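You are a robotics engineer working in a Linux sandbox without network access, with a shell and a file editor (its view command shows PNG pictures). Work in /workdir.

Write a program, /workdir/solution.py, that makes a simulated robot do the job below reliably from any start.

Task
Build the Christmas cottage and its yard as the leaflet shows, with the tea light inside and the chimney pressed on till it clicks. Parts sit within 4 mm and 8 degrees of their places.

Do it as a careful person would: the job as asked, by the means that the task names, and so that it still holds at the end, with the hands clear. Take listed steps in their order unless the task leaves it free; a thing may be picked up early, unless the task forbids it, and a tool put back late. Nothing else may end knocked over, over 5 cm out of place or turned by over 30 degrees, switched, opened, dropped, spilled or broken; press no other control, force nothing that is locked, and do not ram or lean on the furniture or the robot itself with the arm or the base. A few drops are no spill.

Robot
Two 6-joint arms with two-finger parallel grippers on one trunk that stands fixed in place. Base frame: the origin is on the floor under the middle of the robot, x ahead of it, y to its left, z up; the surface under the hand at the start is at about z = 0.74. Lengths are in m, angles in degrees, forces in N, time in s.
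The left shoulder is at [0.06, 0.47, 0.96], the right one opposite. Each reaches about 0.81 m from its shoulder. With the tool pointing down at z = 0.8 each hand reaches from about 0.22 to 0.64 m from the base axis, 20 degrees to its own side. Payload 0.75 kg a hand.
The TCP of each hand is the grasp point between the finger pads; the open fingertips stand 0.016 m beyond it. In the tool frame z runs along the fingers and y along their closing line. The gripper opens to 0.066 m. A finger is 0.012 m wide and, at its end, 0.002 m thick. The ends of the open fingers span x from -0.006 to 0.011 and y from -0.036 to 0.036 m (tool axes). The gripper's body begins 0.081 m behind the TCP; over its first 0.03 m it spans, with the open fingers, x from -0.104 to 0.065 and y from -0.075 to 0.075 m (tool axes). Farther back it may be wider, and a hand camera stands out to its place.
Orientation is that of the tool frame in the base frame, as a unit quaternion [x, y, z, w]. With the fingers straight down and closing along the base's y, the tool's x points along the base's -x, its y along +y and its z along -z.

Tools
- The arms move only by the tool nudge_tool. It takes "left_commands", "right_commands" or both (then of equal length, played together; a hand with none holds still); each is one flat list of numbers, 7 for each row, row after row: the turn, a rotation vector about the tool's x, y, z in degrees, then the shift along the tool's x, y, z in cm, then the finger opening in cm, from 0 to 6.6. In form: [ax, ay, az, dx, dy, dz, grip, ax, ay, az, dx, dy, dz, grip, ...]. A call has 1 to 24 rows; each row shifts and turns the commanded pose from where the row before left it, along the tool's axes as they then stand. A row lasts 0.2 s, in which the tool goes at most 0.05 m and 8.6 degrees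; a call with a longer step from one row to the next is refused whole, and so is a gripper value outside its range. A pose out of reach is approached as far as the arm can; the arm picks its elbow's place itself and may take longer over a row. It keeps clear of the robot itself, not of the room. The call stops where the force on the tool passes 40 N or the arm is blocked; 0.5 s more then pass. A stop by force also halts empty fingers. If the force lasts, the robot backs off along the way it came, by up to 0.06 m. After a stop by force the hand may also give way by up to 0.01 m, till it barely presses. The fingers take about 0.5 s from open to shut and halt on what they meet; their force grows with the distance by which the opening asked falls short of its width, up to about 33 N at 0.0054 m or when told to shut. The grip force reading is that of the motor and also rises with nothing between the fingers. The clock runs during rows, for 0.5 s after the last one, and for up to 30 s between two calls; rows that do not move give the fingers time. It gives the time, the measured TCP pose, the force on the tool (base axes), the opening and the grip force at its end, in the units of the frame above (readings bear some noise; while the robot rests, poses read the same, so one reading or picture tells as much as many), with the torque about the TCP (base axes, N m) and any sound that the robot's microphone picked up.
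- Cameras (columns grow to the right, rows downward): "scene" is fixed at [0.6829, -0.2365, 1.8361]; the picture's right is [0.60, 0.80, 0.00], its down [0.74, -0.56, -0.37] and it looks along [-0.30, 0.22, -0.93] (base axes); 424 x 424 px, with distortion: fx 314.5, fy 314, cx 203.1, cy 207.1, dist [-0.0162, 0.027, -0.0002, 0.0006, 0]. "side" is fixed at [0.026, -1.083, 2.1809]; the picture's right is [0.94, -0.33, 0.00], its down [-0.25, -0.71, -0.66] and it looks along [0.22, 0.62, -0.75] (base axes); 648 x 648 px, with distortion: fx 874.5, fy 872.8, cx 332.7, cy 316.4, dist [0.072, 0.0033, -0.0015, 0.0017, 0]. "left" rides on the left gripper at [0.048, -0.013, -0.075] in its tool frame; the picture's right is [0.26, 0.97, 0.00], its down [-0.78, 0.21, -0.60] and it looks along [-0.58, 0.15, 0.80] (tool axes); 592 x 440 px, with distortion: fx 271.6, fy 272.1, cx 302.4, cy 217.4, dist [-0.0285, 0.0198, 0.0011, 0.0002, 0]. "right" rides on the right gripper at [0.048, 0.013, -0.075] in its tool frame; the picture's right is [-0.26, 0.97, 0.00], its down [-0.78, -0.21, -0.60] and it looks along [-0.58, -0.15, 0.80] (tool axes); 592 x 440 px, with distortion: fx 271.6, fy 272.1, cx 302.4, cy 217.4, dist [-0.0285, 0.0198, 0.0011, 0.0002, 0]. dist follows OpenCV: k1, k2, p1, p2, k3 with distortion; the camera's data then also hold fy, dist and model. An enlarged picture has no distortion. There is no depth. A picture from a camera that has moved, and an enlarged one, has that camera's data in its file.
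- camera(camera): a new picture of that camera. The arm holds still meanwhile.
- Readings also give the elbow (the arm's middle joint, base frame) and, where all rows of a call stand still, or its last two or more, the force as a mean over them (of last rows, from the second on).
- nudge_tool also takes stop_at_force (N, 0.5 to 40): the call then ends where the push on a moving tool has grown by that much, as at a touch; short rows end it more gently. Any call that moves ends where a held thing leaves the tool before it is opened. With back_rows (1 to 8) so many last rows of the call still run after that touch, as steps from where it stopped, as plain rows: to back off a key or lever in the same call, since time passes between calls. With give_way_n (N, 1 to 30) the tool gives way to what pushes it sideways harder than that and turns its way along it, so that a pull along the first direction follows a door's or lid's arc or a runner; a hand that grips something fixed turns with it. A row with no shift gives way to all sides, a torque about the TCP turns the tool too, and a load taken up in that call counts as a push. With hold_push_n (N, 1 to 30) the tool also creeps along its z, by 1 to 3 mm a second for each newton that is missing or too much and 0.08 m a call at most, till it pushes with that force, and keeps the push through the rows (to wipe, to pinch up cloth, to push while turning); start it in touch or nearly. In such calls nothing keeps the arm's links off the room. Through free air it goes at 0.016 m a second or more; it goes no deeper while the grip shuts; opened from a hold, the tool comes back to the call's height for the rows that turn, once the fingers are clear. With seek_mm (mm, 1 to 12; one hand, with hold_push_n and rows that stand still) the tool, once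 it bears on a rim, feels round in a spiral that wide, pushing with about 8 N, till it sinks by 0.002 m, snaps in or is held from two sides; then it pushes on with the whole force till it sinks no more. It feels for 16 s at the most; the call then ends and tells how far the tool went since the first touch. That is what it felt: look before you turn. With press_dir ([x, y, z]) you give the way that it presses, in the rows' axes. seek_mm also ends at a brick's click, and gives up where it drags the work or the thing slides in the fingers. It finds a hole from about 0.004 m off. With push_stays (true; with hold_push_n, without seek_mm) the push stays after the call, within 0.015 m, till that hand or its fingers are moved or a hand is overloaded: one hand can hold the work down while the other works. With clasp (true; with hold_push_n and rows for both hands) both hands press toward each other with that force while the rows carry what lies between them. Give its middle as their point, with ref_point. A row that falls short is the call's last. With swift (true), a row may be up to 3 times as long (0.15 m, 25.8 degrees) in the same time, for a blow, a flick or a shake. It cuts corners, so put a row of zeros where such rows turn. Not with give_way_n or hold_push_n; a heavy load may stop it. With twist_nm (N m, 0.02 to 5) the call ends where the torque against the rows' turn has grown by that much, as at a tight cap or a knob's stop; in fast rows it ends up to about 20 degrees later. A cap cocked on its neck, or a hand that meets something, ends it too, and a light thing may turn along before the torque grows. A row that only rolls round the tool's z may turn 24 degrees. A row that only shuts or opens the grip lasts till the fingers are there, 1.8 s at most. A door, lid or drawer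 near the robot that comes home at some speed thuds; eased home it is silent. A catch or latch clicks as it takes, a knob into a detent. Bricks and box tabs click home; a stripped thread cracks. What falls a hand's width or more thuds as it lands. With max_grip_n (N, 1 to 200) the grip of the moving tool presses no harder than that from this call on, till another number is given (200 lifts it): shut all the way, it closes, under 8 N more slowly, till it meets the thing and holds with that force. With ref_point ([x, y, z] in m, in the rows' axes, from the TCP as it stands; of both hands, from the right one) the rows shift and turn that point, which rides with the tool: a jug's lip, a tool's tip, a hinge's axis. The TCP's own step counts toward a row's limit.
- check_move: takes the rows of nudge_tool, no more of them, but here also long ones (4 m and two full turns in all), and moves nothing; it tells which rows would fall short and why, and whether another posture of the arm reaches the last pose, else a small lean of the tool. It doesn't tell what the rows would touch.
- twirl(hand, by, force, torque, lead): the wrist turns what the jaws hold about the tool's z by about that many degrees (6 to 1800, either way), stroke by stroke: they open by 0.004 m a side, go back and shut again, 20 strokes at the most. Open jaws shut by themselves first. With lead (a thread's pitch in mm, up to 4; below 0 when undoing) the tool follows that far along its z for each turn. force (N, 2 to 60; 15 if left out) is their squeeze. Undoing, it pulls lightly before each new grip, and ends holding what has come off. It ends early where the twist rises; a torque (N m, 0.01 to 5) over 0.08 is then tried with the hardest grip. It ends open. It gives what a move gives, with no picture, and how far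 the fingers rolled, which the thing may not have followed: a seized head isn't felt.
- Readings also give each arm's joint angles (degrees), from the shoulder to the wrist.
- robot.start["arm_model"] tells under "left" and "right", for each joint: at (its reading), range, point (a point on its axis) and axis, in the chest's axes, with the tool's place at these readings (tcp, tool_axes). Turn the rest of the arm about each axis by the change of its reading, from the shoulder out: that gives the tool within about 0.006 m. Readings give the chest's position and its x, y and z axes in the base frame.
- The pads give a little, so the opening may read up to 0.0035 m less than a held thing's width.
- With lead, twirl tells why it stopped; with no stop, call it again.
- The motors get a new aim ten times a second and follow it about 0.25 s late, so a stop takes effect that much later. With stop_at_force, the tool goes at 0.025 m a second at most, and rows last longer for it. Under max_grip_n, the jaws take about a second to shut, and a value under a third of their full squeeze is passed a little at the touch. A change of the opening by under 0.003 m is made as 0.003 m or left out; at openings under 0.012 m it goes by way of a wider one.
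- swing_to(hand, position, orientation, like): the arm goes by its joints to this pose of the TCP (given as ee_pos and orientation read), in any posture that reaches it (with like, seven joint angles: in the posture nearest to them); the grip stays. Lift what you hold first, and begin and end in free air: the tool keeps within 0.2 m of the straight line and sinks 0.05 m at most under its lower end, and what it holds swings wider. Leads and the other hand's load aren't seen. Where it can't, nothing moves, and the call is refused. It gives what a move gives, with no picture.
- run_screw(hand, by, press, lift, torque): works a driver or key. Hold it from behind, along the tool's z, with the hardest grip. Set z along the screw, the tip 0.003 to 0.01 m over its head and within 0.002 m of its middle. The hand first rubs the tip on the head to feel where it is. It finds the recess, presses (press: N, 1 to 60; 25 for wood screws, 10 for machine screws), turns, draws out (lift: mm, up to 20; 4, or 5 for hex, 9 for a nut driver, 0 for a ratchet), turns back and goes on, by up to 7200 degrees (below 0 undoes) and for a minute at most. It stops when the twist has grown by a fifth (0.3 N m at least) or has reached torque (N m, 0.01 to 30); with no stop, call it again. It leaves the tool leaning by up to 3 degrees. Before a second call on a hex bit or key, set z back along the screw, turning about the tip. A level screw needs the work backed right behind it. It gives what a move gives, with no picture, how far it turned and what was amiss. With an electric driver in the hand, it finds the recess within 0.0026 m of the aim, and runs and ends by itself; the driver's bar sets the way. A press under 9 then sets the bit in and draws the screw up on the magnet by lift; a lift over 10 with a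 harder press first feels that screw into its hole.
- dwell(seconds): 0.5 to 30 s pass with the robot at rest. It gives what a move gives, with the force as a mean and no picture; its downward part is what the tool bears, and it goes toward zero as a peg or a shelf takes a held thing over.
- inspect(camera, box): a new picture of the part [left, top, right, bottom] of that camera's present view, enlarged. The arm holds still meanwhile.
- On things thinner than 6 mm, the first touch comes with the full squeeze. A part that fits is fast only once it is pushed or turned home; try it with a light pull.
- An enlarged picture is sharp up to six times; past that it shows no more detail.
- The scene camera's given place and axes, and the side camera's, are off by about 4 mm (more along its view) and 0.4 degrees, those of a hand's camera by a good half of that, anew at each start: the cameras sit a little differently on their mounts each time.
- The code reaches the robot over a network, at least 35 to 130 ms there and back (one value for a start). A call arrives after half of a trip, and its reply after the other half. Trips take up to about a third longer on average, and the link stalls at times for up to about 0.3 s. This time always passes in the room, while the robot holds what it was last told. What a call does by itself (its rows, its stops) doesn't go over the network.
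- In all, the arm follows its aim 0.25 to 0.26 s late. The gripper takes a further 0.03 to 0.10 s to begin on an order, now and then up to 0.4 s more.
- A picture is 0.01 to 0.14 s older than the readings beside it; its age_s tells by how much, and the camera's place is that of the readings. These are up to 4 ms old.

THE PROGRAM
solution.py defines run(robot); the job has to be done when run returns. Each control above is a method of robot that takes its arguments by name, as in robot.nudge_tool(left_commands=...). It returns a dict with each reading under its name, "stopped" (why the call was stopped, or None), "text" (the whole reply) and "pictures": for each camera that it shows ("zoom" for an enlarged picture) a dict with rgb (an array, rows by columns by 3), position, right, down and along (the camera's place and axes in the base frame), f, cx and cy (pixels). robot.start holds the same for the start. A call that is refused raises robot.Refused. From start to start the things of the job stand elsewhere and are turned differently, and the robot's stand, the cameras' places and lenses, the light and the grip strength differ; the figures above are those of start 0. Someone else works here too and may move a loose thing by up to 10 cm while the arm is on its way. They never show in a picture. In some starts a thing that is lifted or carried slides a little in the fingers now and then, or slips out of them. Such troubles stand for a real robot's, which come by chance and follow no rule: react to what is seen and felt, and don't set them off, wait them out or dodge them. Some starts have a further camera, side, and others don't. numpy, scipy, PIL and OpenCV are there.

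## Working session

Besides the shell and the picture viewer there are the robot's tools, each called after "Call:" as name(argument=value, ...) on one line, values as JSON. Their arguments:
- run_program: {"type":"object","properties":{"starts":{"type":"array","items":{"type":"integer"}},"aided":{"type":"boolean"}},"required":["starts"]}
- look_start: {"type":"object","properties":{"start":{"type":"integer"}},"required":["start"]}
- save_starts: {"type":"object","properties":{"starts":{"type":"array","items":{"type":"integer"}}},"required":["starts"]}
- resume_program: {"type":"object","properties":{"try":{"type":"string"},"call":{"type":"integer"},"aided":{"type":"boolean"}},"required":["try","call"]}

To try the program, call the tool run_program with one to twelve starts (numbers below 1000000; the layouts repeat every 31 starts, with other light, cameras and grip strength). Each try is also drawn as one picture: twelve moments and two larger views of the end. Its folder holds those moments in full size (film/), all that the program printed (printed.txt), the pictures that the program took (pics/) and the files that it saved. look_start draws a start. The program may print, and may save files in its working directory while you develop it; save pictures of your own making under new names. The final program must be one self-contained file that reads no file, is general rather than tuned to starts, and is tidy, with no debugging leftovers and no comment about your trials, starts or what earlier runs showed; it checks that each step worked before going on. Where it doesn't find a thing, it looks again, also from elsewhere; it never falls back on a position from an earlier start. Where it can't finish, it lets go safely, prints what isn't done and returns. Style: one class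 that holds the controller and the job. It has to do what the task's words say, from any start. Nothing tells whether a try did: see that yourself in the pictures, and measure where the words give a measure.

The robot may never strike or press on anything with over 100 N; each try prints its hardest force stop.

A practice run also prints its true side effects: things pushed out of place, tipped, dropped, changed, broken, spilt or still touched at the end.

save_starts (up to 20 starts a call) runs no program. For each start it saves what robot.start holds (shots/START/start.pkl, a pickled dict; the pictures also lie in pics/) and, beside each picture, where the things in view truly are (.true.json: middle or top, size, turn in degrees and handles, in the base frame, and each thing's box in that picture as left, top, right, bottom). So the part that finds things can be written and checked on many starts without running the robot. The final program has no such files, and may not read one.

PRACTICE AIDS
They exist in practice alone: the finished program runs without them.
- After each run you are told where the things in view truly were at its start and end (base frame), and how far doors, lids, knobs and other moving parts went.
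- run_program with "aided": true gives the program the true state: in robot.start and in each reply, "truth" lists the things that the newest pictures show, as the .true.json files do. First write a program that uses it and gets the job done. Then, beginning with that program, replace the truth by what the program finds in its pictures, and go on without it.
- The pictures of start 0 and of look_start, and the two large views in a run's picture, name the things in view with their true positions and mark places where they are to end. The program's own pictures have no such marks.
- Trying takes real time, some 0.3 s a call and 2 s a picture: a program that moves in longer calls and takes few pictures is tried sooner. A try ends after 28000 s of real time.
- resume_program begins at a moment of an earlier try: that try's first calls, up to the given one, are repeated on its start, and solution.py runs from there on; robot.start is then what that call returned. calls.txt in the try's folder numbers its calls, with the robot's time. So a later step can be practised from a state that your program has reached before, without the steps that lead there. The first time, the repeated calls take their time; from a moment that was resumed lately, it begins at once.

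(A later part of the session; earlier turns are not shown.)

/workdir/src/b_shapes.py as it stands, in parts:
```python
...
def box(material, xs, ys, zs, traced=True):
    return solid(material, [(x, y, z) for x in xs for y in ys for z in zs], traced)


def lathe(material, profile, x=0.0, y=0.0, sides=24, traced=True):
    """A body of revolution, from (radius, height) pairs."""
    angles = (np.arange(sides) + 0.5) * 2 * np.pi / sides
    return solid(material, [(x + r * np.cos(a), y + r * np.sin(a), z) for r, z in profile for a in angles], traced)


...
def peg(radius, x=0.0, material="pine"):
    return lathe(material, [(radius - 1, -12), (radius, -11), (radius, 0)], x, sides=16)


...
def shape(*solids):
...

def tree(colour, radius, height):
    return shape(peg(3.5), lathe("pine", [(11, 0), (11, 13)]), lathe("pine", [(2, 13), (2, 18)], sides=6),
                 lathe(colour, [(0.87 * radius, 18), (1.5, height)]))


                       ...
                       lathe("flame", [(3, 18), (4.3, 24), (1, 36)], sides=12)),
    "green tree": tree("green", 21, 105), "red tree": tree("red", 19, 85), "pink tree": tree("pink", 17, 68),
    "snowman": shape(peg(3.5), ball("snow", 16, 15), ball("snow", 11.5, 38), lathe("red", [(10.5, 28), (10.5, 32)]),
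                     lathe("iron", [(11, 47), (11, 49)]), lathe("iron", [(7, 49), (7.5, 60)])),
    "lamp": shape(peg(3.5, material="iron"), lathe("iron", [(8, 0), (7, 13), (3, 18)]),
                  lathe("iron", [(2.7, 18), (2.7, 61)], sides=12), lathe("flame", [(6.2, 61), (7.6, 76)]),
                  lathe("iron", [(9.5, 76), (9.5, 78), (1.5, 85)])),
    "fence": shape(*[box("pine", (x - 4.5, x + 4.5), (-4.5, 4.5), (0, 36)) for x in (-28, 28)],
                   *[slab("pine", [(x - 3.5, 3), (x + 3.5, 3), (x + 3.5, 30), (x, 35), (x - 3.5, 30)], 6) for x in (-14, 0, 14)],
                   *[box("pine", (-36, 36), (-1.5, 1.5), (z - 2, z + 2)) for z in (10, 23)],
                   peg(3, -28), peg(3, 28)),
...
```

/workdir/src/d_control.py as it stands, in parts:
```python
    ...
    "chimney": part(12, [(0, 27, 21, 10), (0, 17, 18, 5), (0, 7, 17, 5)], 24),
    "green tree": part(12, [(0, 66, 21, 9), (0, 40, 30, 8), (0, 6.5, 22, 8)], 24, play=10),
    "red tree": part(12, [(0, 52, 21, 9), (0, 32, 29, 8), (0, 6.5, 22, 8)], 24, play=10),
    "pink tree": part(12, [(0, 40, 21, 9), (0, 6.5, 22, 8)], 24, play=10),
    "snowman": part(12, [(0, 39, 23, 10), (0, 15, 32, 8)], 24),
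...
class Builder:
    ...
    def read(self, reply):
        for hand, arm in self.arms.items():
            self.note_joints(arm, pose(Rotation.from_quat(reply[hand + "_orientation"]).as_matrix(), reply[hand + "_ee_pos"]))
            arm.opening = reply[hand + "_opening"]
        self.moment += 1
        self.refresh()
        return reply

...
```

```bash
cd /workdir && cat src/g_handle.py src/h_job.py
```

```text
    # ------------------------------------------------------------ handling a part

    def confirm(self, arms, focus, close=None):
        """Looks, and gives up the step if a thing of the focus is not where it should be."""
        for name in self.look(arms, focus, close):
            if not self.things[name].holder:
                self.things[name].sure = False
            raise Trouble(f"the {name} is not where it was expected")

    def close_on(self, arm, item, grip):
        """Shuts the fingers on a part, which they centre between them."""
        middle = pose(None, PADS)
        off = twist_between(middle, inverse(arm.tool) @ item.pose @ grip.pose @ middle) * [1, 0, 1, 0, 1, 0]
        self.set_grip(arm, 0)
        self.log("closed", item.name, arm.opening * 1e3, grip.width * 1e3, off * U)
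        if not max(grip.width - 0.009, 0.0012) < arm.opening < grip.width + 0.006:
            self.set_grip(arm, grip.opening)
            return False
        if item.holder:
            item.holder.load = None
        item.hold, item.holder, item.grip, item.parent = twisted(middle, off) @ inverse(grip.pose @ middle), arm, grip, None
        arm.load, item.done = item, False
        self.refresh()
        self.rebind(item, self.slopes(None, 0 * Z), spread_of(0.2, 0.5))
        self.unsettle(item, 1.2)
        return True

    def take(self, item, link):
        arm, grip, parent = link.arm, link.grip, item.parent
        within = inverse(item.pose) @ link.frame @ grip.pose
        grip = Record(**{**vars(grip), "pose": within})
        arm.grip = grip.opening
        self.travel(arm, shifted(item.pose @ within, 0.045 * Z), room=[item.pose @ within])
        self.confirm([arm], [parent, item] if parent else [item], skin_of(item))
        self.move(arm, shifted(item.pose @ within, 0.016 * Z), pace=0.015)
        self.move(arm, shifted(item.pose @ within, 0.006 * Z), pace=0.01)
        self.move(arm, item.pose @ within, pace=0.006)
        self.settle(arm, item.pose @ within, 1.8 * MM, 2)
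        if not self.close_on(arm, item, grip):
            item.sure = False
            raise Trouble(f"the fingers missed the {item.name}")
        self.move(arm, shifted(arm.tool, 0.02 * Z), pace=0.008, rest=0, free=False)
        self.move(arm, shifted(arm.tool, 0.025 * Z), rest=2)
        if parent:
            self.unsettle(parent, 0.5)

    def hand_over(self, item, meeting):
        """Passes the held part to the other hand."""
        giver, taker, opening = item.holder, self.partner(item.holder), item.grip.opening
        self.travel(giver, meeting.frame @ inverse(item.hold))
        taker.grip = meeting.grip.opening
        self.travel(taker, backed(item.pose @ meeting.grip.pose, 0.06), alone=True)
        self.unsettle(item, 2)
        self.confirm([giver, taker], [item], skin_of(item))
        self.move(taker, backed(item.pose @ meeting.grip.pose, 0.025), pace=0.015)
        self.look([taker], [item])
        self.move(taker, backed(item.pose @ meeting.grip.pose, 0.008), pace=0.01)
        self.move(taker, item.pose @ meeting.grip.pose, pace=0.006)
        self.settle(taker, item.pose @ meeting.grip.pose, 1.5 * MM, 3)
        passed = self.close_on(taker, item, meeting.grip)
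        if passed:
            self.set_grip(giver, opening)
        leaving = giver if passed else taker
        self.move(leaving, backed(leaving.tool, 0.06), pace=0.015, rest=2)
        if not passed:
            raise Trouble(f"the other hand missed the {item.name}")
        self.confirm([giver, taker], [item], skin_of(item))

    def fit_in(self, item, parent, frame):
        """Sets the held part into its seat and lets it go. The other hand watches."""
        arm, helper, entry = item.holder, self.partner(item.holder), PARTS[item.kind].entry
        spot, base = inverse(parent.pose) @ frame, self.things["base"]
        support = base if parent.name == "roof" else parent

        def over(height, aside=0 * Z):
            return shifted(parent.pose @ spot, height * Z + aside) @ inverse(item.hold)

        def error():
            return twist_between(parent.pose @ spot, item.pose)

        def look(close=False):
            mouth = carry(shifted(parent.pose @ spot, entry * Z), item.shape.skin[item.shape.skin[:, 2] < 0.02])
            self.confirm(watchers, [support, item], np.vstack([mouth, skin_of(item)]) if close else None)

        self.travel(arm, over(entry + 0.03), room=[over(0)])
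        busy = [piece for height in (0, entry + 0.03) for piece in arm_things(arm.hand, over(height), item.grip.opening)]
        views = self.viewpoints(helper, [moved(item, shifted(frame, height * Z)) for height in (entry, 0)],
                                frame[:3, 3] + (entry + item.shape.skin[:, 2].min()) * Z, 0.2, over(0)[:3, 1], busy)
        watchers = [helper, arm] if self.watch_from(views, alone=True) else [arm]
        self.unsettle(item, 2)
        self.unsettle(parent, 0.5)
        look()
        if not self.easiest(arm, item, [parent.pose @ spot], Record(**{**vars(item.grip), "pose": inverse(item.hold)}), entry + 0.01):
            raise Trouble(f"the {item.name} sits badly in the fingers")
        drift = 0 * Z
        for attempt in range(16):
            aside = turn(Z * 2.4 * attempt) @ X * 0.8 * MM * (attempt > 7) - drift
            self.move(arm, over(entry + 0.013), pace=0.01, rest=2)
            if attempt % 4 == 0:
                look(close=True)
            for height in (0.008, 0.003):
                self.move(arm, over(entry + height, aside), pace=0.005)
            self.log("hover", error() * U)
            self.move(arm, over(entry - 0.0015, aside), pace=0.003, free=False)
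            self.log("touch", error() * U)
            drift += 0.25 * error()[:3] * [1, 1, 0]
            self.press(arm, arm.aim, 4.5)
            self.log("press", error() * U)
            entered = error()[2] < max(entry - 0.0035, 0.0025)
            if entered and self.lower(arm, over, error, look, support):
                break
            self.move(arm, shifted(arm.tool, (entry + 0.02 - error()[2]) * Z), pace=0.01, rest=0, free=False)
            self.unsettle(support, 0.5)
            self.unsettle(item, 0.3)
            if entered or attempt % 4 == 1:
                look()
        else:
            raise Trouble(f"the {item.name} doesn't go in")
        if item.kind == "chimney":
            self.click(arm, item)
        self.let_go(arm, parent)
        self.unsettle(support, 1)
        self.confirm(watchers, [support, item], skin_of(item))
        self.log("RESULT", item.name, error() * U)

    def lower(self, arm, over, error, look, support):
        """Lowers a part that has begun to go in; tells whether it got down to its seat."""
        item, jams = arm.load, 0
        while jams < 3:
            height = error()[2] - 0.016 if error()[2] > 0.02 else -0.002 - 0.002 * jams
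            self.move(arm, over(height), pace=0.006, free=False)
            self.log("lower", height * 1e3, error() * U)
            if height < 0 or error()[2] > height + 0.005:
                self.unsettle(support, 1)
                self.unsettle(item, 0.5)
                look()
                self.log("lowered", error() * U)
                if error()[2] < (0.008 if item.kind == "chimney" else 0.0015):
                    return True
                jams += 1
        return False

    def click(self, arm, item):
        """Presses the chimney down, ever harder, till it is heard to click."""
        start = arm.aim
        for force in (8, 14, 20, 26, 32):
            reply = self.press(arm, start, force)
            self.log("press", force, arm.tool[:3, 3] * 1e3, reply[arm.hand + "_ft_force"])
            if "click" in reply["text"] or reply["stopped"]:
                break
        item.clicked = "click" in reply["text"]
        self.move(arm, arm.tool, free=False)

    def let_go(self, arm, parent=None):
        """Opens the fingers and draws them up, clear of the part."""
        item = self.unload(arm, spread_of(1.5, 2), parent)
        self.set_grip(arm, item.grip.opening)
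        rise = skin_of(item)[:, 2].max() - carry(arm.tool, PADS)[2] + 0.025
        self.move(arm, shifted(arm.tool, min(rise, 0.04) * Z), pace=0.012, rest=2)

    # ------------------------------------------------------------ the job

    def seated(self, item, parent, spot):
        error = difference(item.kind, parent.pose @ spot, item.pose)
        return not item.holder and norm(error[:3]) < 3 * MM and norm(error[3:]) < 6 * DEG

    def bring(self, item, parent, spot):
        """Takes a part from where it is to its seat."""
        for _ in range(5):
            plan = self.plan(item, parent.pose @ spot)
            if not plan:
                raise Trouble(f"no grip takes the {item.name} to its place")
            if not item.holder:
                self.take(item, plan.start)
            elif plan.meeting:
                self.hand_over(item, plan.meeting)
            else:
                return self.fit_in(item, parent, plan.end.frame)

    def recover(self):
        """After some trouble: takes the hands up out of the work, and makes sure of the robot's command."""
        for arm in self.arms.values():
            if gap(self.bulk(arm, arm.tool), self.others(arm.load), 0.015) < 0.015 or not arm.synced:
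                self.follow(arm, self.raised(arm, arm.tool, arm.tool[2, 3] + 0.05) or [arm.joints], 0.015, free=False)
            if not arm.synced:
                self.swing(arm, tool_at(arm.hand, arm.joints))

    def persist(self, step, *arguments):
        """Tries a step till it says that it is done; a board that has been lost is found again first."""
        reason = "it doesn't stay done"
        for _ in range(TRIES):
            try:
                for board in map(self.things.get, BOARDS):
                    for index in range(len(OUTLOOKS)):
                        if not board.sure:
                            self.find_board(board, self.outlook(index))
                if step(*arguments):
                    return
            except Trouble as trouble:
                reason = trouble
                self.log("TROUBLE", trouble)
                self.recover()
        raise Trouble(reason)

    def build(self, name, parent, spot):
        item, parent = self.things[name], self.things[parent]
        if not item.sure:
            self.locate(item)
        if not self.seated(item, parent, spot):
            self.bring(item, parent, spot)
        item.done = self.seated(item, parent, spot)
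        if item.done:
            self.put(item, item.pose, SEATED, parent)
        return item.done

    def draw_base(self):
        """Slides the base by its ring toward where both hands reach all of it; tells whether it was there already."""
        base, table = self.things["base"], self.fixed[0].shape.solids[0]
        boards = [self.things["rack"], self.things["board"]]
        near = table.low[0] - 0.02 + base.pose[0, 3] - skin_of(base)[:, 0].min()
        ideal = np.array([max(near, 0.375), 0.04, base.pose[2, 3]]) - base.pose[:3, 3]
        room = min(gap([base], boards, 0.012) - 2 * MM, 0.01)
        shifts = sorted(ideal + lattice((0.01 * X, 20), (0.01 * Y, 12)), key=lambda shift: norm((shift - ideal) * [1.5, 1, 1]))
        shift = next((shift for shift in shifts if shift[0] >= ideal[0] and all(
            gap([moved(base, shifted(base.pose, share * shift))], boards, 0.012) >= room for share in (1, 0.75, 0.5, 0.25))), 0 * Z)
        self.log("drag", base.pose[:3, 3], shift)
        if norm(shift) < 0.025:
            return True
        ring = base.pose @ flat(0, 35)
        choices = [(self.strain(arm, tool) + self.strain(arm, shifted(tool, shift)) + ((tilt - 15) / 25) ** 2, arm, tool)
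                   for arm in self.arms.values() for spin in range(0, 360, 15) for tilt in (0, 15, 30, 45)
                   for tool in [ring @ grip_pose(Z * 5 * MM * np.sin(tilt * DEG), 0, spin, tilt)]]
        cost, arm, tool = next((choice for choice in sorted(choices, key=lambda choice: choice[0]) if all(
            gap(arm_things(choice[1].hand, shifted(choice[2], share * shift), WIDE), self.others(base, self.fixed[0]), 0.01) >= 0.01
            for share in (0, 0.5, 1))), (np.inf, None, None))
        if cost == np.inf:
            return True
        within, arm.grip = inverse(base.pose) @ tool, WIDE
        self.travel(arm, shifted(tool, 0.05 * Z), room=[tool, shifted(tool, shift)])
        self.confirm([arm], [base])
        self.move(arm, shifted(base.pose @ within, 0.015 * Z), pace=0.015)
        self.move(arm, shifted(base.pose @ within, 0.005 * Z), pace=0.01)
        self.move(arm, shifted(base.pose @ within, -0.001 * Z), pace=0.005, free=False)
        self.set_grip(arm, 0)
        start = arm.tool
        self.log("ring", arm.opening * 1e3)
        if arm.opening > 0.04:
            self.move(arm, shifted(start, shift + 0.008 * unit(shift)), pace=0.01, free=False)
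            self.relocate(base, shifted(base.pose, (arm.tool - start)[:3, 3] * [1, 1, 0]), ROUGHLY)
        self.set_grip(arm, WIDE)
        self.move(arm, shifted(arm.tool, 0.08 * Z), rest=2)
        self.confirm([arm], [base])
        return False
```

```bash
cd /workdir && cat src/c_vision.py; cat dev/devkit.py dev/exp14.py dev/exp12.py dev/dv.py dev/lg
```

```text
# ---------------------------------------------------------------- seeing

def view_of(picture):
    """A picture with its camera's data. The pose's axes are right, down and along."""
    left, _, right = np.linalg.svd(np.array([picture["right"], picture["down"], picture["along"]]).T)
    return Record(rgb=np.asarray(picture["rgb"], np.float32), pose=pose(left @ right, picture["position"]),
                  focal=np.array([picture["f"], picture.get("fy", picture["f"])]),
                  centre=np.array([picture["cx"], picture["cy"]]), dist=np.array(picture["dist"]) if "dist" in picture else None,
                  size=np.array(np.shape(picture["rgb"])[1::-1]), hands=[])


def project(view, points):
    local = (points - view.pose[:3, 3]) @ view.pose[:3, :3]
    plane = local[..., :2] / np.maximum(local[..., 2:], 1e-4)
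    if view.dist is not None:
        k1, k2, p1, p2, k3 = view.dist
        x, y = plane[..., 0], plane[..., 1]
        r = np.minimum(x * x + y * y, 2.5)
        gain = 1 + r * (k1 + r * (k2 + r * k3))
        plane = np.stack([x * gain + 2 * p1 * x * y + p2 * (r + 2 * x * x),
                          y * gain + 2 * p2 * x * y + p1 * (r + 2 * y * y)], -1)
    return plane * view.focal + view.centre


def in_view(view, pixels, border=2):
    return np.all((pixels >= border) & (pixels <= view.size - 1 - border), -1)


def colours_at(image, pixels):
    """Interpolated colours at an array of pixels with at least two leading dimensions."""
    rows = np.ascontiguousarray(np.clip(pixels, -9, 9999).reshape(len(pixels), -1, 2), np.float32)
    return cv2.remap(image, rows, None, cv2.INTER_LINEAR,
                     borderMode=cv2.BORDER_REPLICATE).reshape(pixels.shape[:-1] + image.shape[2:])


def cast(things, eye, rays):
    """How far each ray goes, and the material that it meets (-1 for none)."""
    depth, material = np.full(len(rays), np.inf), np.full(len(rays), -1)
    for item in things:
        toward = carry(item.pose, item.shape.middle) - eye
        passing = np.flatnonzero(toward @ toward - (rays @ toward) ** 2 < (item.shape.radius + 0.003) ** 2)
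        if not len(passing):
            continue
        origin, local = carry(inverse(item.pose), eye), rays[passing] @ item.pose[:3, :3]
        toward = item.shape.middles - origin
        near = (toward ** 2).sum(1)[:, None] - (toward @ local.T) ** 2 < item.shape.radii[:, None] ** 2
        for index in np.flatnonzero(near.any(1)):
            body, chosen = item.shape.solids[index], passing[near[index]]
            slope = body.planes[:, :3] @ local[near[index]].T
            reach = -(body.planes[:, :3] @ origin + body.planes[:, 3])[:, None] / np.where(np.abs(slope) < 1e-9, 1e-9, slope)
            enter = np.where(slope < 0, reach, -np.inf).max(0)
            leave = np.where(slope >= 0, reach, np.inf).min(0)
            hit = (enter < leave) & (enter > 0) & (enter < depth[chosen])
            depth[chosen[hit]], material[chosen[hit]] = enter[hit], body.material
    return depth, material


def outline(view, things, targets, spacing=4.0):
    """Points on the targets' visible edges, with the colours to be expected on their two sides."""
    eye, found = view.pose[:3, 3], []
    for index, item in enumerate(targets):
        model = item.shape
        sight = carry(inverse(item.pose), eye) - model.points
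        front = [(face * sight).sum(1) > 0 for face in model.faces]
        seen = model.length * norm(np.cross(model.along, unit(sight))) * view.focal[0] / norm(sight)
        keep = (front[0] != front[1]) & (model.lot * spacing < seen)
        found.append(np.c_[carry(item.pose, model.points[keep]), model.along[keep] @ item.pose[:3, :3].T,
                           model.material[keep], np.full(keep.sum(), index)])
    found = np.vstack(found)
    found = found[in_view(view, project(view, found[:, :3]), 4) & ((found[:, :3] - eye) @ view.pose[:3, 2] > 0.02)]
    points, own = found[:, :3], found[:, 6].astype(int)
    distance, rays = norm(points - eye), unit(points - eye)
    across = unit(np.cross(rays, found[:, 3:6]))
    step = 1.2 / view.focal[0] * across
    depth, material = cast(things + view.hands, eye, unit(np.vstack([rays - step, rays + step, rays - 3 * step, rays + 3 * step, rays])))
    depth, material = depth.reshape(5, -1), material.reshape(5, -1)
    expected = PALETTE[material[:2]]
    contrast = np.log(expected[1] + 20) - np.log(expected[0] + 20)
    keep = ((material[:2] == own).any(0) & (material[:4] > 0).all(0) & (norm(contrast) > 0.12)
            & (depth[4] > distance - 1.5 * MM))
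    points = points - np.outer(own == MATERIAL["hole"], Z * 1.2 * MM)
    pixel = np.maximum(distance / view.focal[0], np.isin(own, BRISTLY) * MM)
    return Record(points=points[keep], across=across[keep], pixel=pixel[keep], contrast=contrast[keep],
                  step=(expected[1] - expected[0])[keep], owner=found[keep, 7].astype(int))


def edge_slopes(edges, targets, directions):
    """How far the targets' twists take each edge point along a direction of its own."""
    origins = np.array([item.pose[:3, 3] for item in targets])[edges.owner]
    slopes = np.zeros((len(origins), len(targets), 6))
    slopes[np.arange(len(origins)), edges.owner] = np.c_[directions, np.cross(edges.points - origins, directions)]
    return slopes.reshape(len(origins), 6 * len(targets))


def find_edges(view, edges, reach):
    """For each edge point: how many pixels across it the picture's edge lies, and how sure that is."""
    pixels = project(view, edges.points)
    stride = project(view, edges.points + edges.across * edges.pixel[:, None]) - pixels
    sideways = stride[:, ::-1] * [1, -1]
    offsets = np.arange(-np.ceil(reach) - 4, np.ceil(reach) + 4.1, 0.5)
    grid = (pixels[:, None, None] + offsets[:, None, None] * stride[:, None, None]
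            + np.array([-1.2, 0, 1.2])[:, None] * sideways[:, None, None])
    profile = colours_at(view.rgb, grid).mean(2)
    slope = 2 * ndimage.gaussian_filter1d(profile, 1.8, axis=1, order=1, mode="nearest")
    relative = slope / (ndimage.gaussian_filter1d(profile, 3, axis=1, mode="nearest") + 20)
    agreeing = (relative * unit(edges.contrast)[:, None]).sum(2)
    strength = (agreeing - 0.4 * np.sqrt(np.maximum((relative ** 2).sum(2) - agreeing ** 2, 0)))
    strength = np.clip(strength / (0.14 * norm(edges.contrast)[:, None]), 0, 1)
    rise = (slope * unit(edges.step)[:, None]).sum(2)
    peak = (rise >= np.roll(rise, 1, 1)) & (rise > np.roll(rise, -1, 1)) & (np.abs(offsets) <= reach)
    share = np.clip(rise / np.maximum((rise * peak).max(1, keepdims=True), 1e-6), 0, 1)
    merit = peak * strength * np.sqrt(share) * np.exp(-(offsets / reach) ** 2)
    rows, best = np.arange(len(pixels)), np.clip(merit.argmax(1), 1, len(offsets) - 2)
    low, top, high = (rise[rows, best + shift] for shift in (-1, 0, 1))
    offset = offsets[best] + 0.25 * np.clip((high - low) / np.maximum(2 * top - low - high, 1e-6), -1, 1)
    return offset, strength[rows, best] ** 2 * (merit[rows, best] > 0.1) * in_view(view, pixels, 3)


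def align(views, others, targets, spread, start, reaches):
    """Twists the targets, within their joint covariance, till their edges lie on the pictures' edges.

    Gives the twists, their new covariance, and for each target how many edge points were to be seen and found.
    """
    stiffness, change = linalg.block_diag(np.linalg.inv(spread), 1 / 0.3 ** 2), np.r_[start, 0]
    for reach in reaches:
        placed = [moved(item, twisted(item.pose, twist)) for item, twist in zip(targets, change[:-1].reshape(-1, 6))]
        rows = [np.zeros((0, len(change) + 3))]
        for view in views:
            edges = outline(view, others + placed, placed)
            if len(edges.points):
                slopes = edge_slopes(edges, placed, edges.across / edges.pixel[:, None])
                offset, sure = find_edges(view, edges, reach)
                rows.append(np.c_[slopes, np.sign(edges.step.sum(1)), offset + slopes @ change[:-1], sure, edges.owner])
        rows = np.vstack(rows)
        slopes, (offset, sure, owner) = rows[:, :-3], rows[:, -3:].T
        for width in np.geomspace(reach, max(reach / 4, 1.0), 5):
            weight = sure / (1 + ((offset - slopes @ change) / width) ** 2) ** 2 / (1.5 * width) ** 2
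            system = slopes.T @ (slopes * weight[:, None]) + stiffness
            change = np.linalg.solve(system, slopes.T @ (weight * offset))
    hits = (sure > 0.1) & (np.abs(offset - slopes @ change) < 1.6)
    seen, found = (np.bincount(owner.astype(int), weights, len(targets)) for weights in (None, hits))
    return Record(change=change[:-1], spread=np.linalg.inv(system)[:-1, :-1], seen=seen, found=found)


def search(view, others, targets, spread, trials=3000):
    """The targets' twists, within their joint covariance, at which their edges agree best with the picture."""
    edges = outline(view, others + targets, targets)
    if len(edges.points) < 6:
        return np.zeros(len(spread))
    edges = Record(**{name: values[::len(edges.points) // 250 + 1] for name, values in vars(edges).items()})
    root = np.linalg.cholesky(spread)
    slopes = edge_slopes(edges, targets, edges.across / edges.pixel[:, None]) @ root
    power, axes = np.linalg.eigh(slopes.T @ slopes / len(slopes))
    sizes = np.sqrt(np.maximum(power[-6:], 1e-9))
    axes, pixels = root @ axes[:, -6:] / sizes, project(view, edges.points)
    rates = np.stack([project(view, edges.points + MM * axis) - pixels for axis in np.eye(3)], -1) / MM
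    drift = np.stack([edge_slopes(edges, targets, rates[:, row]) @ axes for row in (0, 1)], 1)
    stride = np.einsum("nij,nj->ni", rates, edges.across * edges.pixel[:, None])
    spans, best, step = 3 * sizes, np.zeros((1, 6)), np.inf
    while step > 2 and spans.max() > 3:
        step = 2.0
        while np.prod(2 * (spans // step) + 1) * len(best) > trials:
            step *= 1.1
        tries = (best[:, None] + lattice(*zip(np.eye(6) * step, (spans // step).astype(int)))).reshape(-1, 6)
        image = np.log(cv2.GaussianBlur(view.rgb, (0, 0), 0.7 * step) + 20)
        places = pixels + (drift @ tries.T).transpose(2, 0, 1)
        rise = colours_at(image, places + 1.2 * step * stride) - colours_at(image, places - 1.2 * step * stride)
        agreeing = (rise * unit(edges.contrast)).sum(2)
        other = np.sqrt(np.maximum((rise ** 2).sum(2) - agreeing ** 2, 0))
        scores = np.clip((agreeing - 0.7 * other) / (0.6 * norm(edges.contrast)), 0, 1).mean(1)
        best = tries[np.argsort(-scores * np.exp(-norm(tries / sizes) ** 2 / 80))[:4]]
        spans = np.minimum(spans, 0.7 * step)
    return axes @ best[0]


def lattice(*steps):
    """All sums of whole multiples of some twists, each given as (twist, greatest multiple)."""
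    counts = np.meshgrid(*[np.arange(-count, count + 1) for _, count in steps])
    return sum(count.reshape(-1, 1) * np.asarray(twist) for count, (twist, _) in zip(counts, steps))


def spread_of(shift, angle):
    """A covariance, from millimetres and degrees (each one number or one for each axis)."""
    return np.diag(np.r_[np.ones(3) * shift * MM, np.ones(3) * angle * DEG] ** 2)



# ---------------------------------------------------------------- finding things by their colours

HUE_AXES = np.array([[0.333, 0.333, 0.333], [0.707, 0, -0.707], [-0.408, 0.816, -0.408]], np.float32)
BEARINGS = unit(Rotation.create_group("I").apply([0.3, 0.15, 1]))


def evidence(view, things, step=2):
    """For each material: how much better it explains each pixel than the known things do, from -1 to 1."""
    pixels = np.stack(np.meshgrid(*[np.arange(0.0, size, step) for size in view.size]), -1)
    lens = np.array([[view.focal[0], 0, view.centre[0]], [0, view.focal[1], view.centre[1]], [0, 0, 1]])
    plane = cv2.undistortPoints(pixels.reshape(-1, 1, 2), lens, view.dist)[:, 0]
    depth, material = (values.reshape(pixels.shape[:2]) for values in
                       cast(things + view.hands, view.pose[:3, 3], unit(np.c_[plane, np.ones(len(plane))]) @ view.pose[:3, :3].T))
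    colour, palette = np.log(cv2.GaussianBlur(view.rgb, (0, 0), 0.8)[::step, ::step] + 20), np.log(PALETTE + 20, dtype=np.float32)
    green = np.where(material > 0, colour @ [-1, 2, -1], -1)
    table = np.median(colour[green > np.percentile(green[material > 0], 82)], axis=0)
    colour, palette = (colour - table + palette[MATERIAL["table"]]) @ HUE_AXES.T, palette @ HUE_AXES.T
    light, warmth, verdure = (colour[..., axis, None] - palette[:, axis] for axis in range(3))
    tinge = (warmth ** 2 + verdure ** 2) / (0.025 + 0.15 * norm(palette[:, 1:])) ** 2
    own_light, own_tinge = (np.take_along_axis(values, np.maximum(material, 0)[..., None], -1)[..., 0] for values in (light, tinge))
    plain = (material > 0) * np.exp(-own_tinge / 2 - (own_light / 0.4) ** 2)
    shade = ndimage.gaussian_filter(plain * own_light, 15) / (ndimage.gaussian_filter(plain, 15) + 0.02)
    cost = np.log1p(((light - shade[..., None]) / 0.22) ** 2 + tinge)
    known = np.full(depth.shape, 2.2)
    for index in np.unique(material[material > 0]):
        known = np.where(ndimage.maximum_filter(material == index, 5), np.minimum(known, cost[..., index]), known)
    gain = np.clip(known[..., None] - cost, -1, 1)
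    gain[cost[..., MATERIAL["hand"]] < known] *= 0.2
    return Record(view=view, step=step, gain=gain, cost=cost, 
                  depth=np.where(ndimage.maximum_filter(material == 0, 7) | (material < 0), 0, depth))


def cells(proof, points):
    """Where points lie in the evidence, and whether they are in plain view there."""
    pixels = project(proof.view, points)
    column, row = np.moveaxis((np.clip(pixels, 0, proof.view.size - 2) / proof.step + 0.5).astype(int), -1, 0)
    return row, column, in_view(proof.view, pixels) & (norm(points - proof.view.pose[:3, 3]) < proof.depth[row, column] + 0.01)


def surface_of(members, most=400):
    """Samples of some things' surface about its middle, in the first one's frame, and from which bearings they show."""
    members = [moved(member, inverse(members[0].pose) @ member.pose) for member in members]
    rows = np.vstack([np.c_[carry(member.pose, rows[:, :3]), rows[:, 3:6] @ member.pose[:3, :3].T, rows[:, 6]]
                      for member in members for rows in [member.shape.patches]])
    marks = np.cumsum(norm(rows[:, 3:6]) ** 0.5)
    chosen, counts = np.unique(np.searchsorted(marks, np.linspace(0, marks[-1], most)), return_counts=True)
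    points, areas = rows[chosen, :3], rows[chosen, 3:6] * (counts / norm(rows[chosen, 3:6]) ** 0.5 * marks[-1] / most)[:, None]
    bare = [(cast(members, eye, unit(points - eye))[0] > norm(points - eye) - 2 * MM) | (areas @ eye < 0) for eye in 2 * BEARINGS]
    middle = np.average(points, 0, norm(areas))
    return Record(middle=middle, points=points - middle, areas=areas, material=rows[chosen, 6].astype(int), bare=np.array(bare))


def fitness(proofs, surface, turns, places, every=1, least=-1):
    """For each pose of a surface: the area that speaks for it less that which speaks against, and all that shows."""
    points = surface.points[::every] @ turns.transpose(0, 2, 1) + places[:, None]
    scores, areas = 0, 0
    for proof in proofs:
        toward = np.einsum("nij,ni->nj", turns, unit(proof.view.pose[:3, 3] - places))
        row, column, plain = cells(proof, points)
        area = np.maximum(toward @ surface.areas[::every].T, 0) * (plain & surface.bare[(toward @ BEARINGS.T).argmax(1), ::every])
        scores = scores + (area * np.maximum(proof.gain[row, column, surface.material[::every]], least)).sum(1)
        areas = areas + area.sum(1)
    return scores, areas


def ground(supports, points):
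    """The height of the table or the board under each point."""
    height = np.zeros(points.shape[:-1])
    for item in supports:
        top, local = item.shape.solids[0], carry(inverse(item.pose), points)[..., :2]
        over = np.all((local > top.low[:2]) & (local < top.high[:2]), -1)
        height = np.maximum(height, over * (item.pose[2, 3] + top.high[2]))
    return height


def likely_poses(proofs, members, supports, region, stances, least):
    """The most likely poses of a thing that rests somewhere in a region, best first, each with its score."""
    random, model, surface = np.random.default_rng(0), members[0].shape, surface_of(members)
    skin = model.skin[np.r_[np.unique((model.skin @ BEARINGS.T).argmax(0)), 0:len(model.skin):len(model.skin) // 30]]
    skin, pace = skin - surface.middle, max(model.radius / 6, 6 * MM)

    def rated(turns, spots, sinks, every=1):
        spots = np.c_[spots, np.zeros(len(spots))]
        points = skin @ turns.transpose(0, 2, 1) + spots[:, None]
        floor = ground(supports, spots)
        spots[:, 2] = (ground(supports, points) - points[..., 2]).max(1) - sinks
        scores, areas = fitness(proofs, surface, turns, spots, every, least)
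        perched = np.where(turns[:, 2, 2] > 0.9999, 0.012, spots[:, 2] - floor)
        return spots, scores - 5 * perched * np.abs(scores), scores / (areas + 1e-9)

    grid = np.stack(np.meshgrid(*[np.arange(low, high, pace) for low, high in region], [0], indexing="ij"), -1).squeeze(2)
    grid[..., 2] = ground(supports, grid) + min(-skin[:, 2].min(), 0.025)
    rough, _ = fitness(proofs, surface, np.tile(np.eye(3), (grid.size // 3, 1, 1)), grid.reshape(-1, 3), 8, 0)
    rough = ndimage.gaussian_filter(rough.reshape(grid.shape[:2]), 1).ravel()
    found, grid, faint = [], grid.reshape(-1, 3)[:, :2], 0.3 * rough.max()
    for _ in range(10):
        if rough.max() <= faint:
            break
        peak = grid[rough.argmax()]
        rough[norm(grid - peak) < 2.6 * pace] = 0
        turns, sinks = (np.repeat(values, 8, 0) for values in stances)
        spots = peak + random.normal(size=(len(turns), 2)) * pace
        scores = rated(turns, spots, sinks, 4)[1].reshape(-1, 8)
        ranking = np.argsort(-scores.max(1))
        best = np.union1d(ranking[:8], ranking[stances[0][ranking, 2, 2] > 0.9999][:2])
        best, rows = 8 * best + scores[best].argmax(1), 24 * np.arange(len(best))
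        for scale in np.geomspace(1.2, 0.12, 9):
            turns, spots, sinks = (np.repeat(values[best], 24, 0) for values in (turns, spots, sinks))
            noise = random.normal(size=(len(turns), 5)) * scale * (np.arange(len(turns)) % 24 > 0)[:, None]
            noise[:, 2:4] *= turns[:, 2:, 2] < 0.9999
            turns, spots = Rotation.from_rotvec(noise[:, 2:] * 12 * DEG).as_matrix() @ turns, spots + noise[:, :2] * pace
            places, scores, shares = rated(turns, spots, sinks, 2 if scale > 0.4 else 1)
            best = rows + scores.reshape(-1, 24).argmax(1)
        found += [Record(pose=pose(turns[row], places[row] - turns[row] @ surface.middle), score=scores[row], share=shares[row])
                  for row in best]
    return sorted(found, key=lambda option: -option.score)
import pickle,time,os,traceback
np.set_printoptions(precision=2,suppress=True,linewidth=200)
U=np.array([1e3]*3+[1/DEG]*3)
def draw(view,things,targets=None,scale=1,spacing=3):
    im=cv2.resize(np.clip(view.rgb[...,::-1],0,255).astype(np.uint8),None,fx=scale,fy=scale,interpolation=cv2.INTER_CUBIC)
    e=outline(view,things,targets or things,spacing)
    if not len(e.points): return im
    off,sure=find_edges(view,e,2.5)
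    for p,o,s in zip(project(view,e.points),off,sure):
        c=(0,255,0) if s>0.1 and abs(o)<1.6 else (255,0,255)
        q=np.round((p+0.5)*scale-0.5).astype(int); im[max(q[1],0):q[1]+1+(scale>1),max(q[0],0):q[0]+1+(scale>1)]=c
    return im
class Counted:
    def __init__(s,robot): s.r=robot; s.start=robot.start; s.Refused=robot.Refused; s.n=0; s.truth={}; s.t=0; s.last=robot.start
    def __getattr__(s,name):
        f=getattr(s.r,name)
        def call(**k):
            s.n+=1; r=f(**k); s.t=r.get('time_s',s.t); s.last=r; return r
        return call
class Dev(Builder):
    def __init__(s,robot):
        s.logf=open('log.txt','w'); s.moves=[]; s.k=0; s.t0=time.time(); s.keep=True
        if {'left','right'}<=set(robot.start.get('pictures') or ()): super().__init__(Counted(robot))
        else: s.robot=Counted(robot)
    def log(s,*a):
        print('[%d %.0fs]'%(s.robot.n,s.robot.t),*[('%.2f'%x if isinstance(x,float) else x) for x in a],file=s.logf,flush=True)
    def note(s,t): s.notes=getattr(s,'notes',[])+[t]
    def send(s,arm,aims,rest=0,**o):
        before=(arm.aim.copy(),arm.joints.copy()); r=super().send(arm,aims,rest,**o)
        s.moves.append((arm.hand,before,aims,arm.aim.copy(),arm.joints.copy(),o,r['stopped']))
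        extra=[l for l in r['text'].split('\n') if not l.startswith(('time_s','left_','right_','chest','left joints','right joints'))]
        if r['stopped'] or extra: s.log('  reply',r['stopped'],extra)
        return r
    def fit(s,shot,targets,others=None):
        r=super().fit(shot,targets,others); s.lastfit=(r,targets); return r
    def observe(s,shot,targets,others=None):
        got=super().observe(shot,targets,others); r,T=s.lastfit; d=r.change.reshape(-1,6)*U
        s.log('  see#%d'%s.k,shot.camera[0],'sur %.1f'%np.sqrt(r.change@np.linalg.solve(r.expected,r.change)),' '.join('%s%s:%d/%d(%.1f)'%('' if got.get(t.name,0)>=.55 else '~',t.name[:4]+t.name[-1]*t.name[-1].isdigit(),f,n,norm(x[:3])) for t,f,n,x in zip(T,r.found,r.seen,d) if n>=12 and (t.holder or t.name in BOARDS or t.name==getattr(s,'current','') or f<.55*n)),
              ' '.join('!%s:%.2f'%(t.name,got[t.name]) for t in targets if not any(t is u for u in T) and t.name in got))
        if s.keep:
            s.aimed(shot); os.makedirs('see',exist_ok=True)
            cv2.imwrite('see/%03d.jpg'%s.k,np.hstack([draw(v,others+targets if others else s.others(),targets)[:min(u.size[1] for u in shot.views)] for v in shot.views]),[1,90])
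            if len(shot.views)>1 and shot.arm:
                v=shot.views[-1]; s.dump('see/%03d.pkl'%s.k,Record(view=Record(**{**vars(v),'rgb':cv2.imencode('.jpg',v.rgb.astype(np.uint8),[1,96])[1]}),things={n:moved(t,t.pose) for n,t in s.things.items()},fixed=s.fixed,held=[t.name for t in s.things.values() if t.holder]))
        s.k+=1
        return got
    def plan(s,item,seat):
        t=time.process_time(); p=super().plan(item,seat); tl=lambda g:'%d/r%d'%(np.degrees(np.arctan2(-g.pose[2,0],-g.pose[2,2])),g.rank)
        s.log('PLAN',item.name,'%.1fs'%(time.process_time()-t),*(('start',p.start.arm.hand,tl(p.start.grip),float(p.start.cost),'end',p.end.arm.hand,tl(p.end.grip),float(p.end.cost),'meet %s %.1f'%(tl(p.meeting.grip),p.meeting.cost) if p.meeting else '') if p else ('none',)))
        return p
    def pinpoint(s,item):
        before=item.pose; shots=super().pinpoint(item); s.aimed(shots[-1]); os.makedirs('see',exist_ok=True)
        cv2.imwrite('see/pin%03d.jpg'%s.k,np.hstack([draw(h.views[-1],s.others(),[item])[:424] for h in shots]),[1,90])
        s.log('PIN#%d'%s.k,item.name,item.sure,middle_of(item)*1e3,'tilt %.0f'%np.degrees(np.arccos(item.pose[2,2].clip(-1,1))),*getattr(s,'notes',[])); s.notes=[]
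        s.pin=(item.name,before,shots); s.save('pin'); del s.pin; s.k+=1
        return shots
    def dump(s,path,obj):
        class P(pickle.Pickler):
            def persistent_id(p,o): return next((k for k,v in SHAPES.items() if v is o),None) if isinstance(o,Record) and hasattr(o,'solids') else None
        with open(path,'wb') as f: P(f).dump(obj)
    def save(s,name):
        s.dump('cp_%s_%d.pkl'%(name.replace(' ',''),s.robot.n),(s.robot.n,{k:v for k,v in vars(s).items() if k not in('robot','logf')}))
    def restore(s,path):
        class Up(pickle.Unpickler):
            def persistent_load(p,k): return SHAPES[k]
        n,d=Up(open(path,'rb')).load(); d.pop('t0'); vars(s).update(d); s.robot.n=n
def truths(reply):
    t=reply.get('truth') or []
    return t['things'] if isinstance(t,dict) else t
def run(robot):
    b=Dev(robot)
    try: body(b)
    except Exception: traceback.print_exc(file=b.logf); print('EXC')
    b.save('end')
def body(b):
    b.survey(); b.save('survey'); b.persist(b.draw_base); b.save('drag')
    for name,parent,spot in [STEPS[i] for i in ORDER]:
        b.current=name; b.log('=====',name,'%.0fs real'%(time.time()-b.t0))
        try:
            if parent=='roof': b.locate(b.things['roof'])
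            b.persist(b.build,name,parent,spot); b.save(name)
        except Trouble as t:
            b.log('GAVE UP',name,t); b.save('fail'+name)
            if any(a.load for a in b.arms.values()): break
    for a in b.arms.values(): b.travel(a,b.rest_pose(a))
ORDER=[14,15,16,17,11,12,13,10]
def body(b):
    if not hasattr(b,'arms'):
        path,_,code=open('/workdir/dev/resume.txt').read().partition('\n'); b.restore(path.strip()); exec(code,globals(),{'b':b})
    else:
        b.survey(); b.save('survey'); b.persist(b.draw_base); b.save('drag')
    for name,parent,spot in STEPS:
        if not b.things[name].done:
            b.current=name; b.log('=====',name,'%.0fs real'%(time.time()-b.t0)); b.persist(b.build,name,parent,spot); b.save(name)
    for a in b.arms.values(): b.travel(a,b.rest_pose(a))
import sys,glob,pickle,json,time; sys.path.insert(0,'/workdir/dev')
from util import sheet
_s=''.join(open(f).read() for f in sorted(glob.glob('/workdir/src/*.py')))+'\n'+open('/workdir/dev/devkit.py').read()
open('/tmp/all.py','w').write(_s); exec(compile(_s,'/tmp/all.py','exec'))
def load(path):
    class Up(pickle.Unpickler):
        def persistent_load(p,k): return SHAPES[k]
    b=Dev.__new__(Dev); n,d=Up(open(sorted(glob.glob(path))[-1],'rb')).load(); vars(b).update(d); b.logf=sys.stdout; b.robot=Record(n=n,t=0); return b
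#!/bin/bash
# usage: lg RUN [START] : log without the see lines
d=$(ls -d /workdir/runs/$(printf %03d $((10#$1)))_start${2:-*} | head -1); grep -v "see#" $d/log.txt | cut -c1-${W:-260}
```

```bash
cd /workdir && tar czf bak/ctx7a.tgz src dev/*.py && python - <<'E'
import re
p='src/b_shapes.py'; s=open(p).read()
s=s.replace('''def tree(colour, radius, height):
    return shape(peg(3.5), lathe("pine", [(11, 0), (11, 13)]), lathe("pine", [(2, 13), (2, 18)], sides=6),
                 lathe(colour, [(0.87 * radius, 18), (1.5, height)]))''','''def tree(colour, radius, height):
    return shape(peg(3.5), lathe("pine", [(11, 0), (11, 13.5)]), lathe("pine", [(2, 13.5), (2, 18.5)], sides=6),
                 lathe(colour, [(radius, 18.5), (1.5, height)]))''')
s=s.replace('''tree("green", 21, 105), "red tree": tree("red", 19, 85), "pink tree": tree("pink", 17, 68)''','''tree("green", 17.6, 105), "red tree": tree("red", 15.8, 85), "pink tree": tree("pink", 15.6, 68)''')
s=s.replace('''[(8, 0), (7, 13), (3, 18)]''','''[(8, 0), (7, 12), (3, 18)]''')
s=s.replace('''lathe("iron", [(2.7, 18), (2.7, 61)], sides=12), lathe("flame", [(6.2, 61), (7.6, 76)]),
                  lathe("iron", [(9.5, 76), (9.5, 78), (1.5, 85)])''','''lathe("iron", [(2.7, 18), (2.7, 60.2)], sides=12), lathe("flame", [(6, 60.2), (8.2, 76.2)]),
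                  lathe("iron", [(9.5, 76.2), (9.5, 78.4), (1.5, 85)])''')
s=s.replace('''box("pine", (x - 4.5, x + 4.5), (-4.5, 4.5), (0, 36))''','''box("pine", (x - 4.25, x + 4.25), (-4.25, 4.25), (0, 36))''')
s=s.replace('''[(x - 3.5, 3), (x + 3.5, 3), (x + 3.5, 30), (x, 35), (x - 3.5, 30)], 6)''','''[(x - 3.4, 2), (x + 3.4, 2), (x + 3.4, 28.6), (x, 34.3), (x - 3.4, 28.6)], 5.7)''')
s=s.replace('''box("pine", (-36, 36), (-1.5, 1.5), (z - 2, z + 2)) for z in (10, 23)''','''box("pine", (-36, 36), (-1.2, 1.2), (z - 2, z + 2)) for z in (9, 22.4)''')
open(p,'w').write(s)
p='src/d_control.py'; s=open(p).read()
s=s.replace('(0, 66, 21, 9)','(0, 66, 25, 9)').replace('(0, 52, 21, 9)','(0, 52, 25, 9)').replace('(0, 40, 21, 9)','(0, 40, 25, 9)')
open(p,'w').write(s)
E
ls runs; ls runs/022*; dev/lg 22 | grep -n -A12 "===== fence 2" | cut -c1-200
```

```text
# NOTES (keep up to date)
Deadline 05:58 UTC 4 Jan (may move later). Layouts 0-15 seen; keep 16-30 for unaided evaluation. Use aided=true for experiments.
002_start0
003_start0
004_start0
005_start0
006_start0
007_start0
008_start0
009_start0
010_start0
011_start0
012_start2
013_start0
014_start0
014_start1
014_start10
014_start12
014_start14
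014_start3
014_start4
014_start5
014_start8
014_start9
015_start14
015_start4
016_start0
017_start0
018_start0
019_start0
020_start0
021_start0
022_start0
calls.txt
cp_drag_23.pkl
cp_end_358.pkl
cp_failchimney_355.pkl
cp_failfence2_169.pkl
cp_fence1_168.pkl
cp_greentree_250.pkl
cp_lamp_95.pkl
cp_pin_178.pkl
cp_pin_259.pkl
cp_pin_302.pkl
cp_pin_345.pkl
cp_pin_355.pkl
cp_pinktree_291.pkl
cp_redtree_337.pkl
cp_snowman_59.pkl
cp_survey_12.pkl
film
film.png
log.txt
pics
printed.txt
see
solution.py
49:[168 254s] ===== fence 2 242s real
50-[168 254s] PLAN fence 2 1.5s none
51-[168 254s] TROUBLE no grip takes the fence 2 to its place
52-[169 259s] PLAN fence 2 1.5s none
53-[169 259s] TROUBLE no grip takes the fence 2 to its place
54-[169 259s] PLAN fence 2 1.5s none
55-[169 259s] TROUBLE no grip takes the fence 2 to its place
56-[169 259s] PLAN fence 2 1.5s none
57-[169 259s] TROUBLE no grip takes the fence 2 to its place
58-[169 259s] GAVE UP fence 2 no grip takes the fence 2 to its place
59-[169 259s] ===== green tree 250s real
60-[178 276s] PIN#68 green tree True [ 563.47 -210.74  805.46] tilt 0 0.51/2.10/0.84 0.33/1.35/0.47 0.24/1.00/0.42 0.29/0.93/0.50 0.27/0.90/0.42
61-[178 276s] PLAN green tree 0.0s start right 10/r0 0.02 end right 10/r0 0.02 
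```

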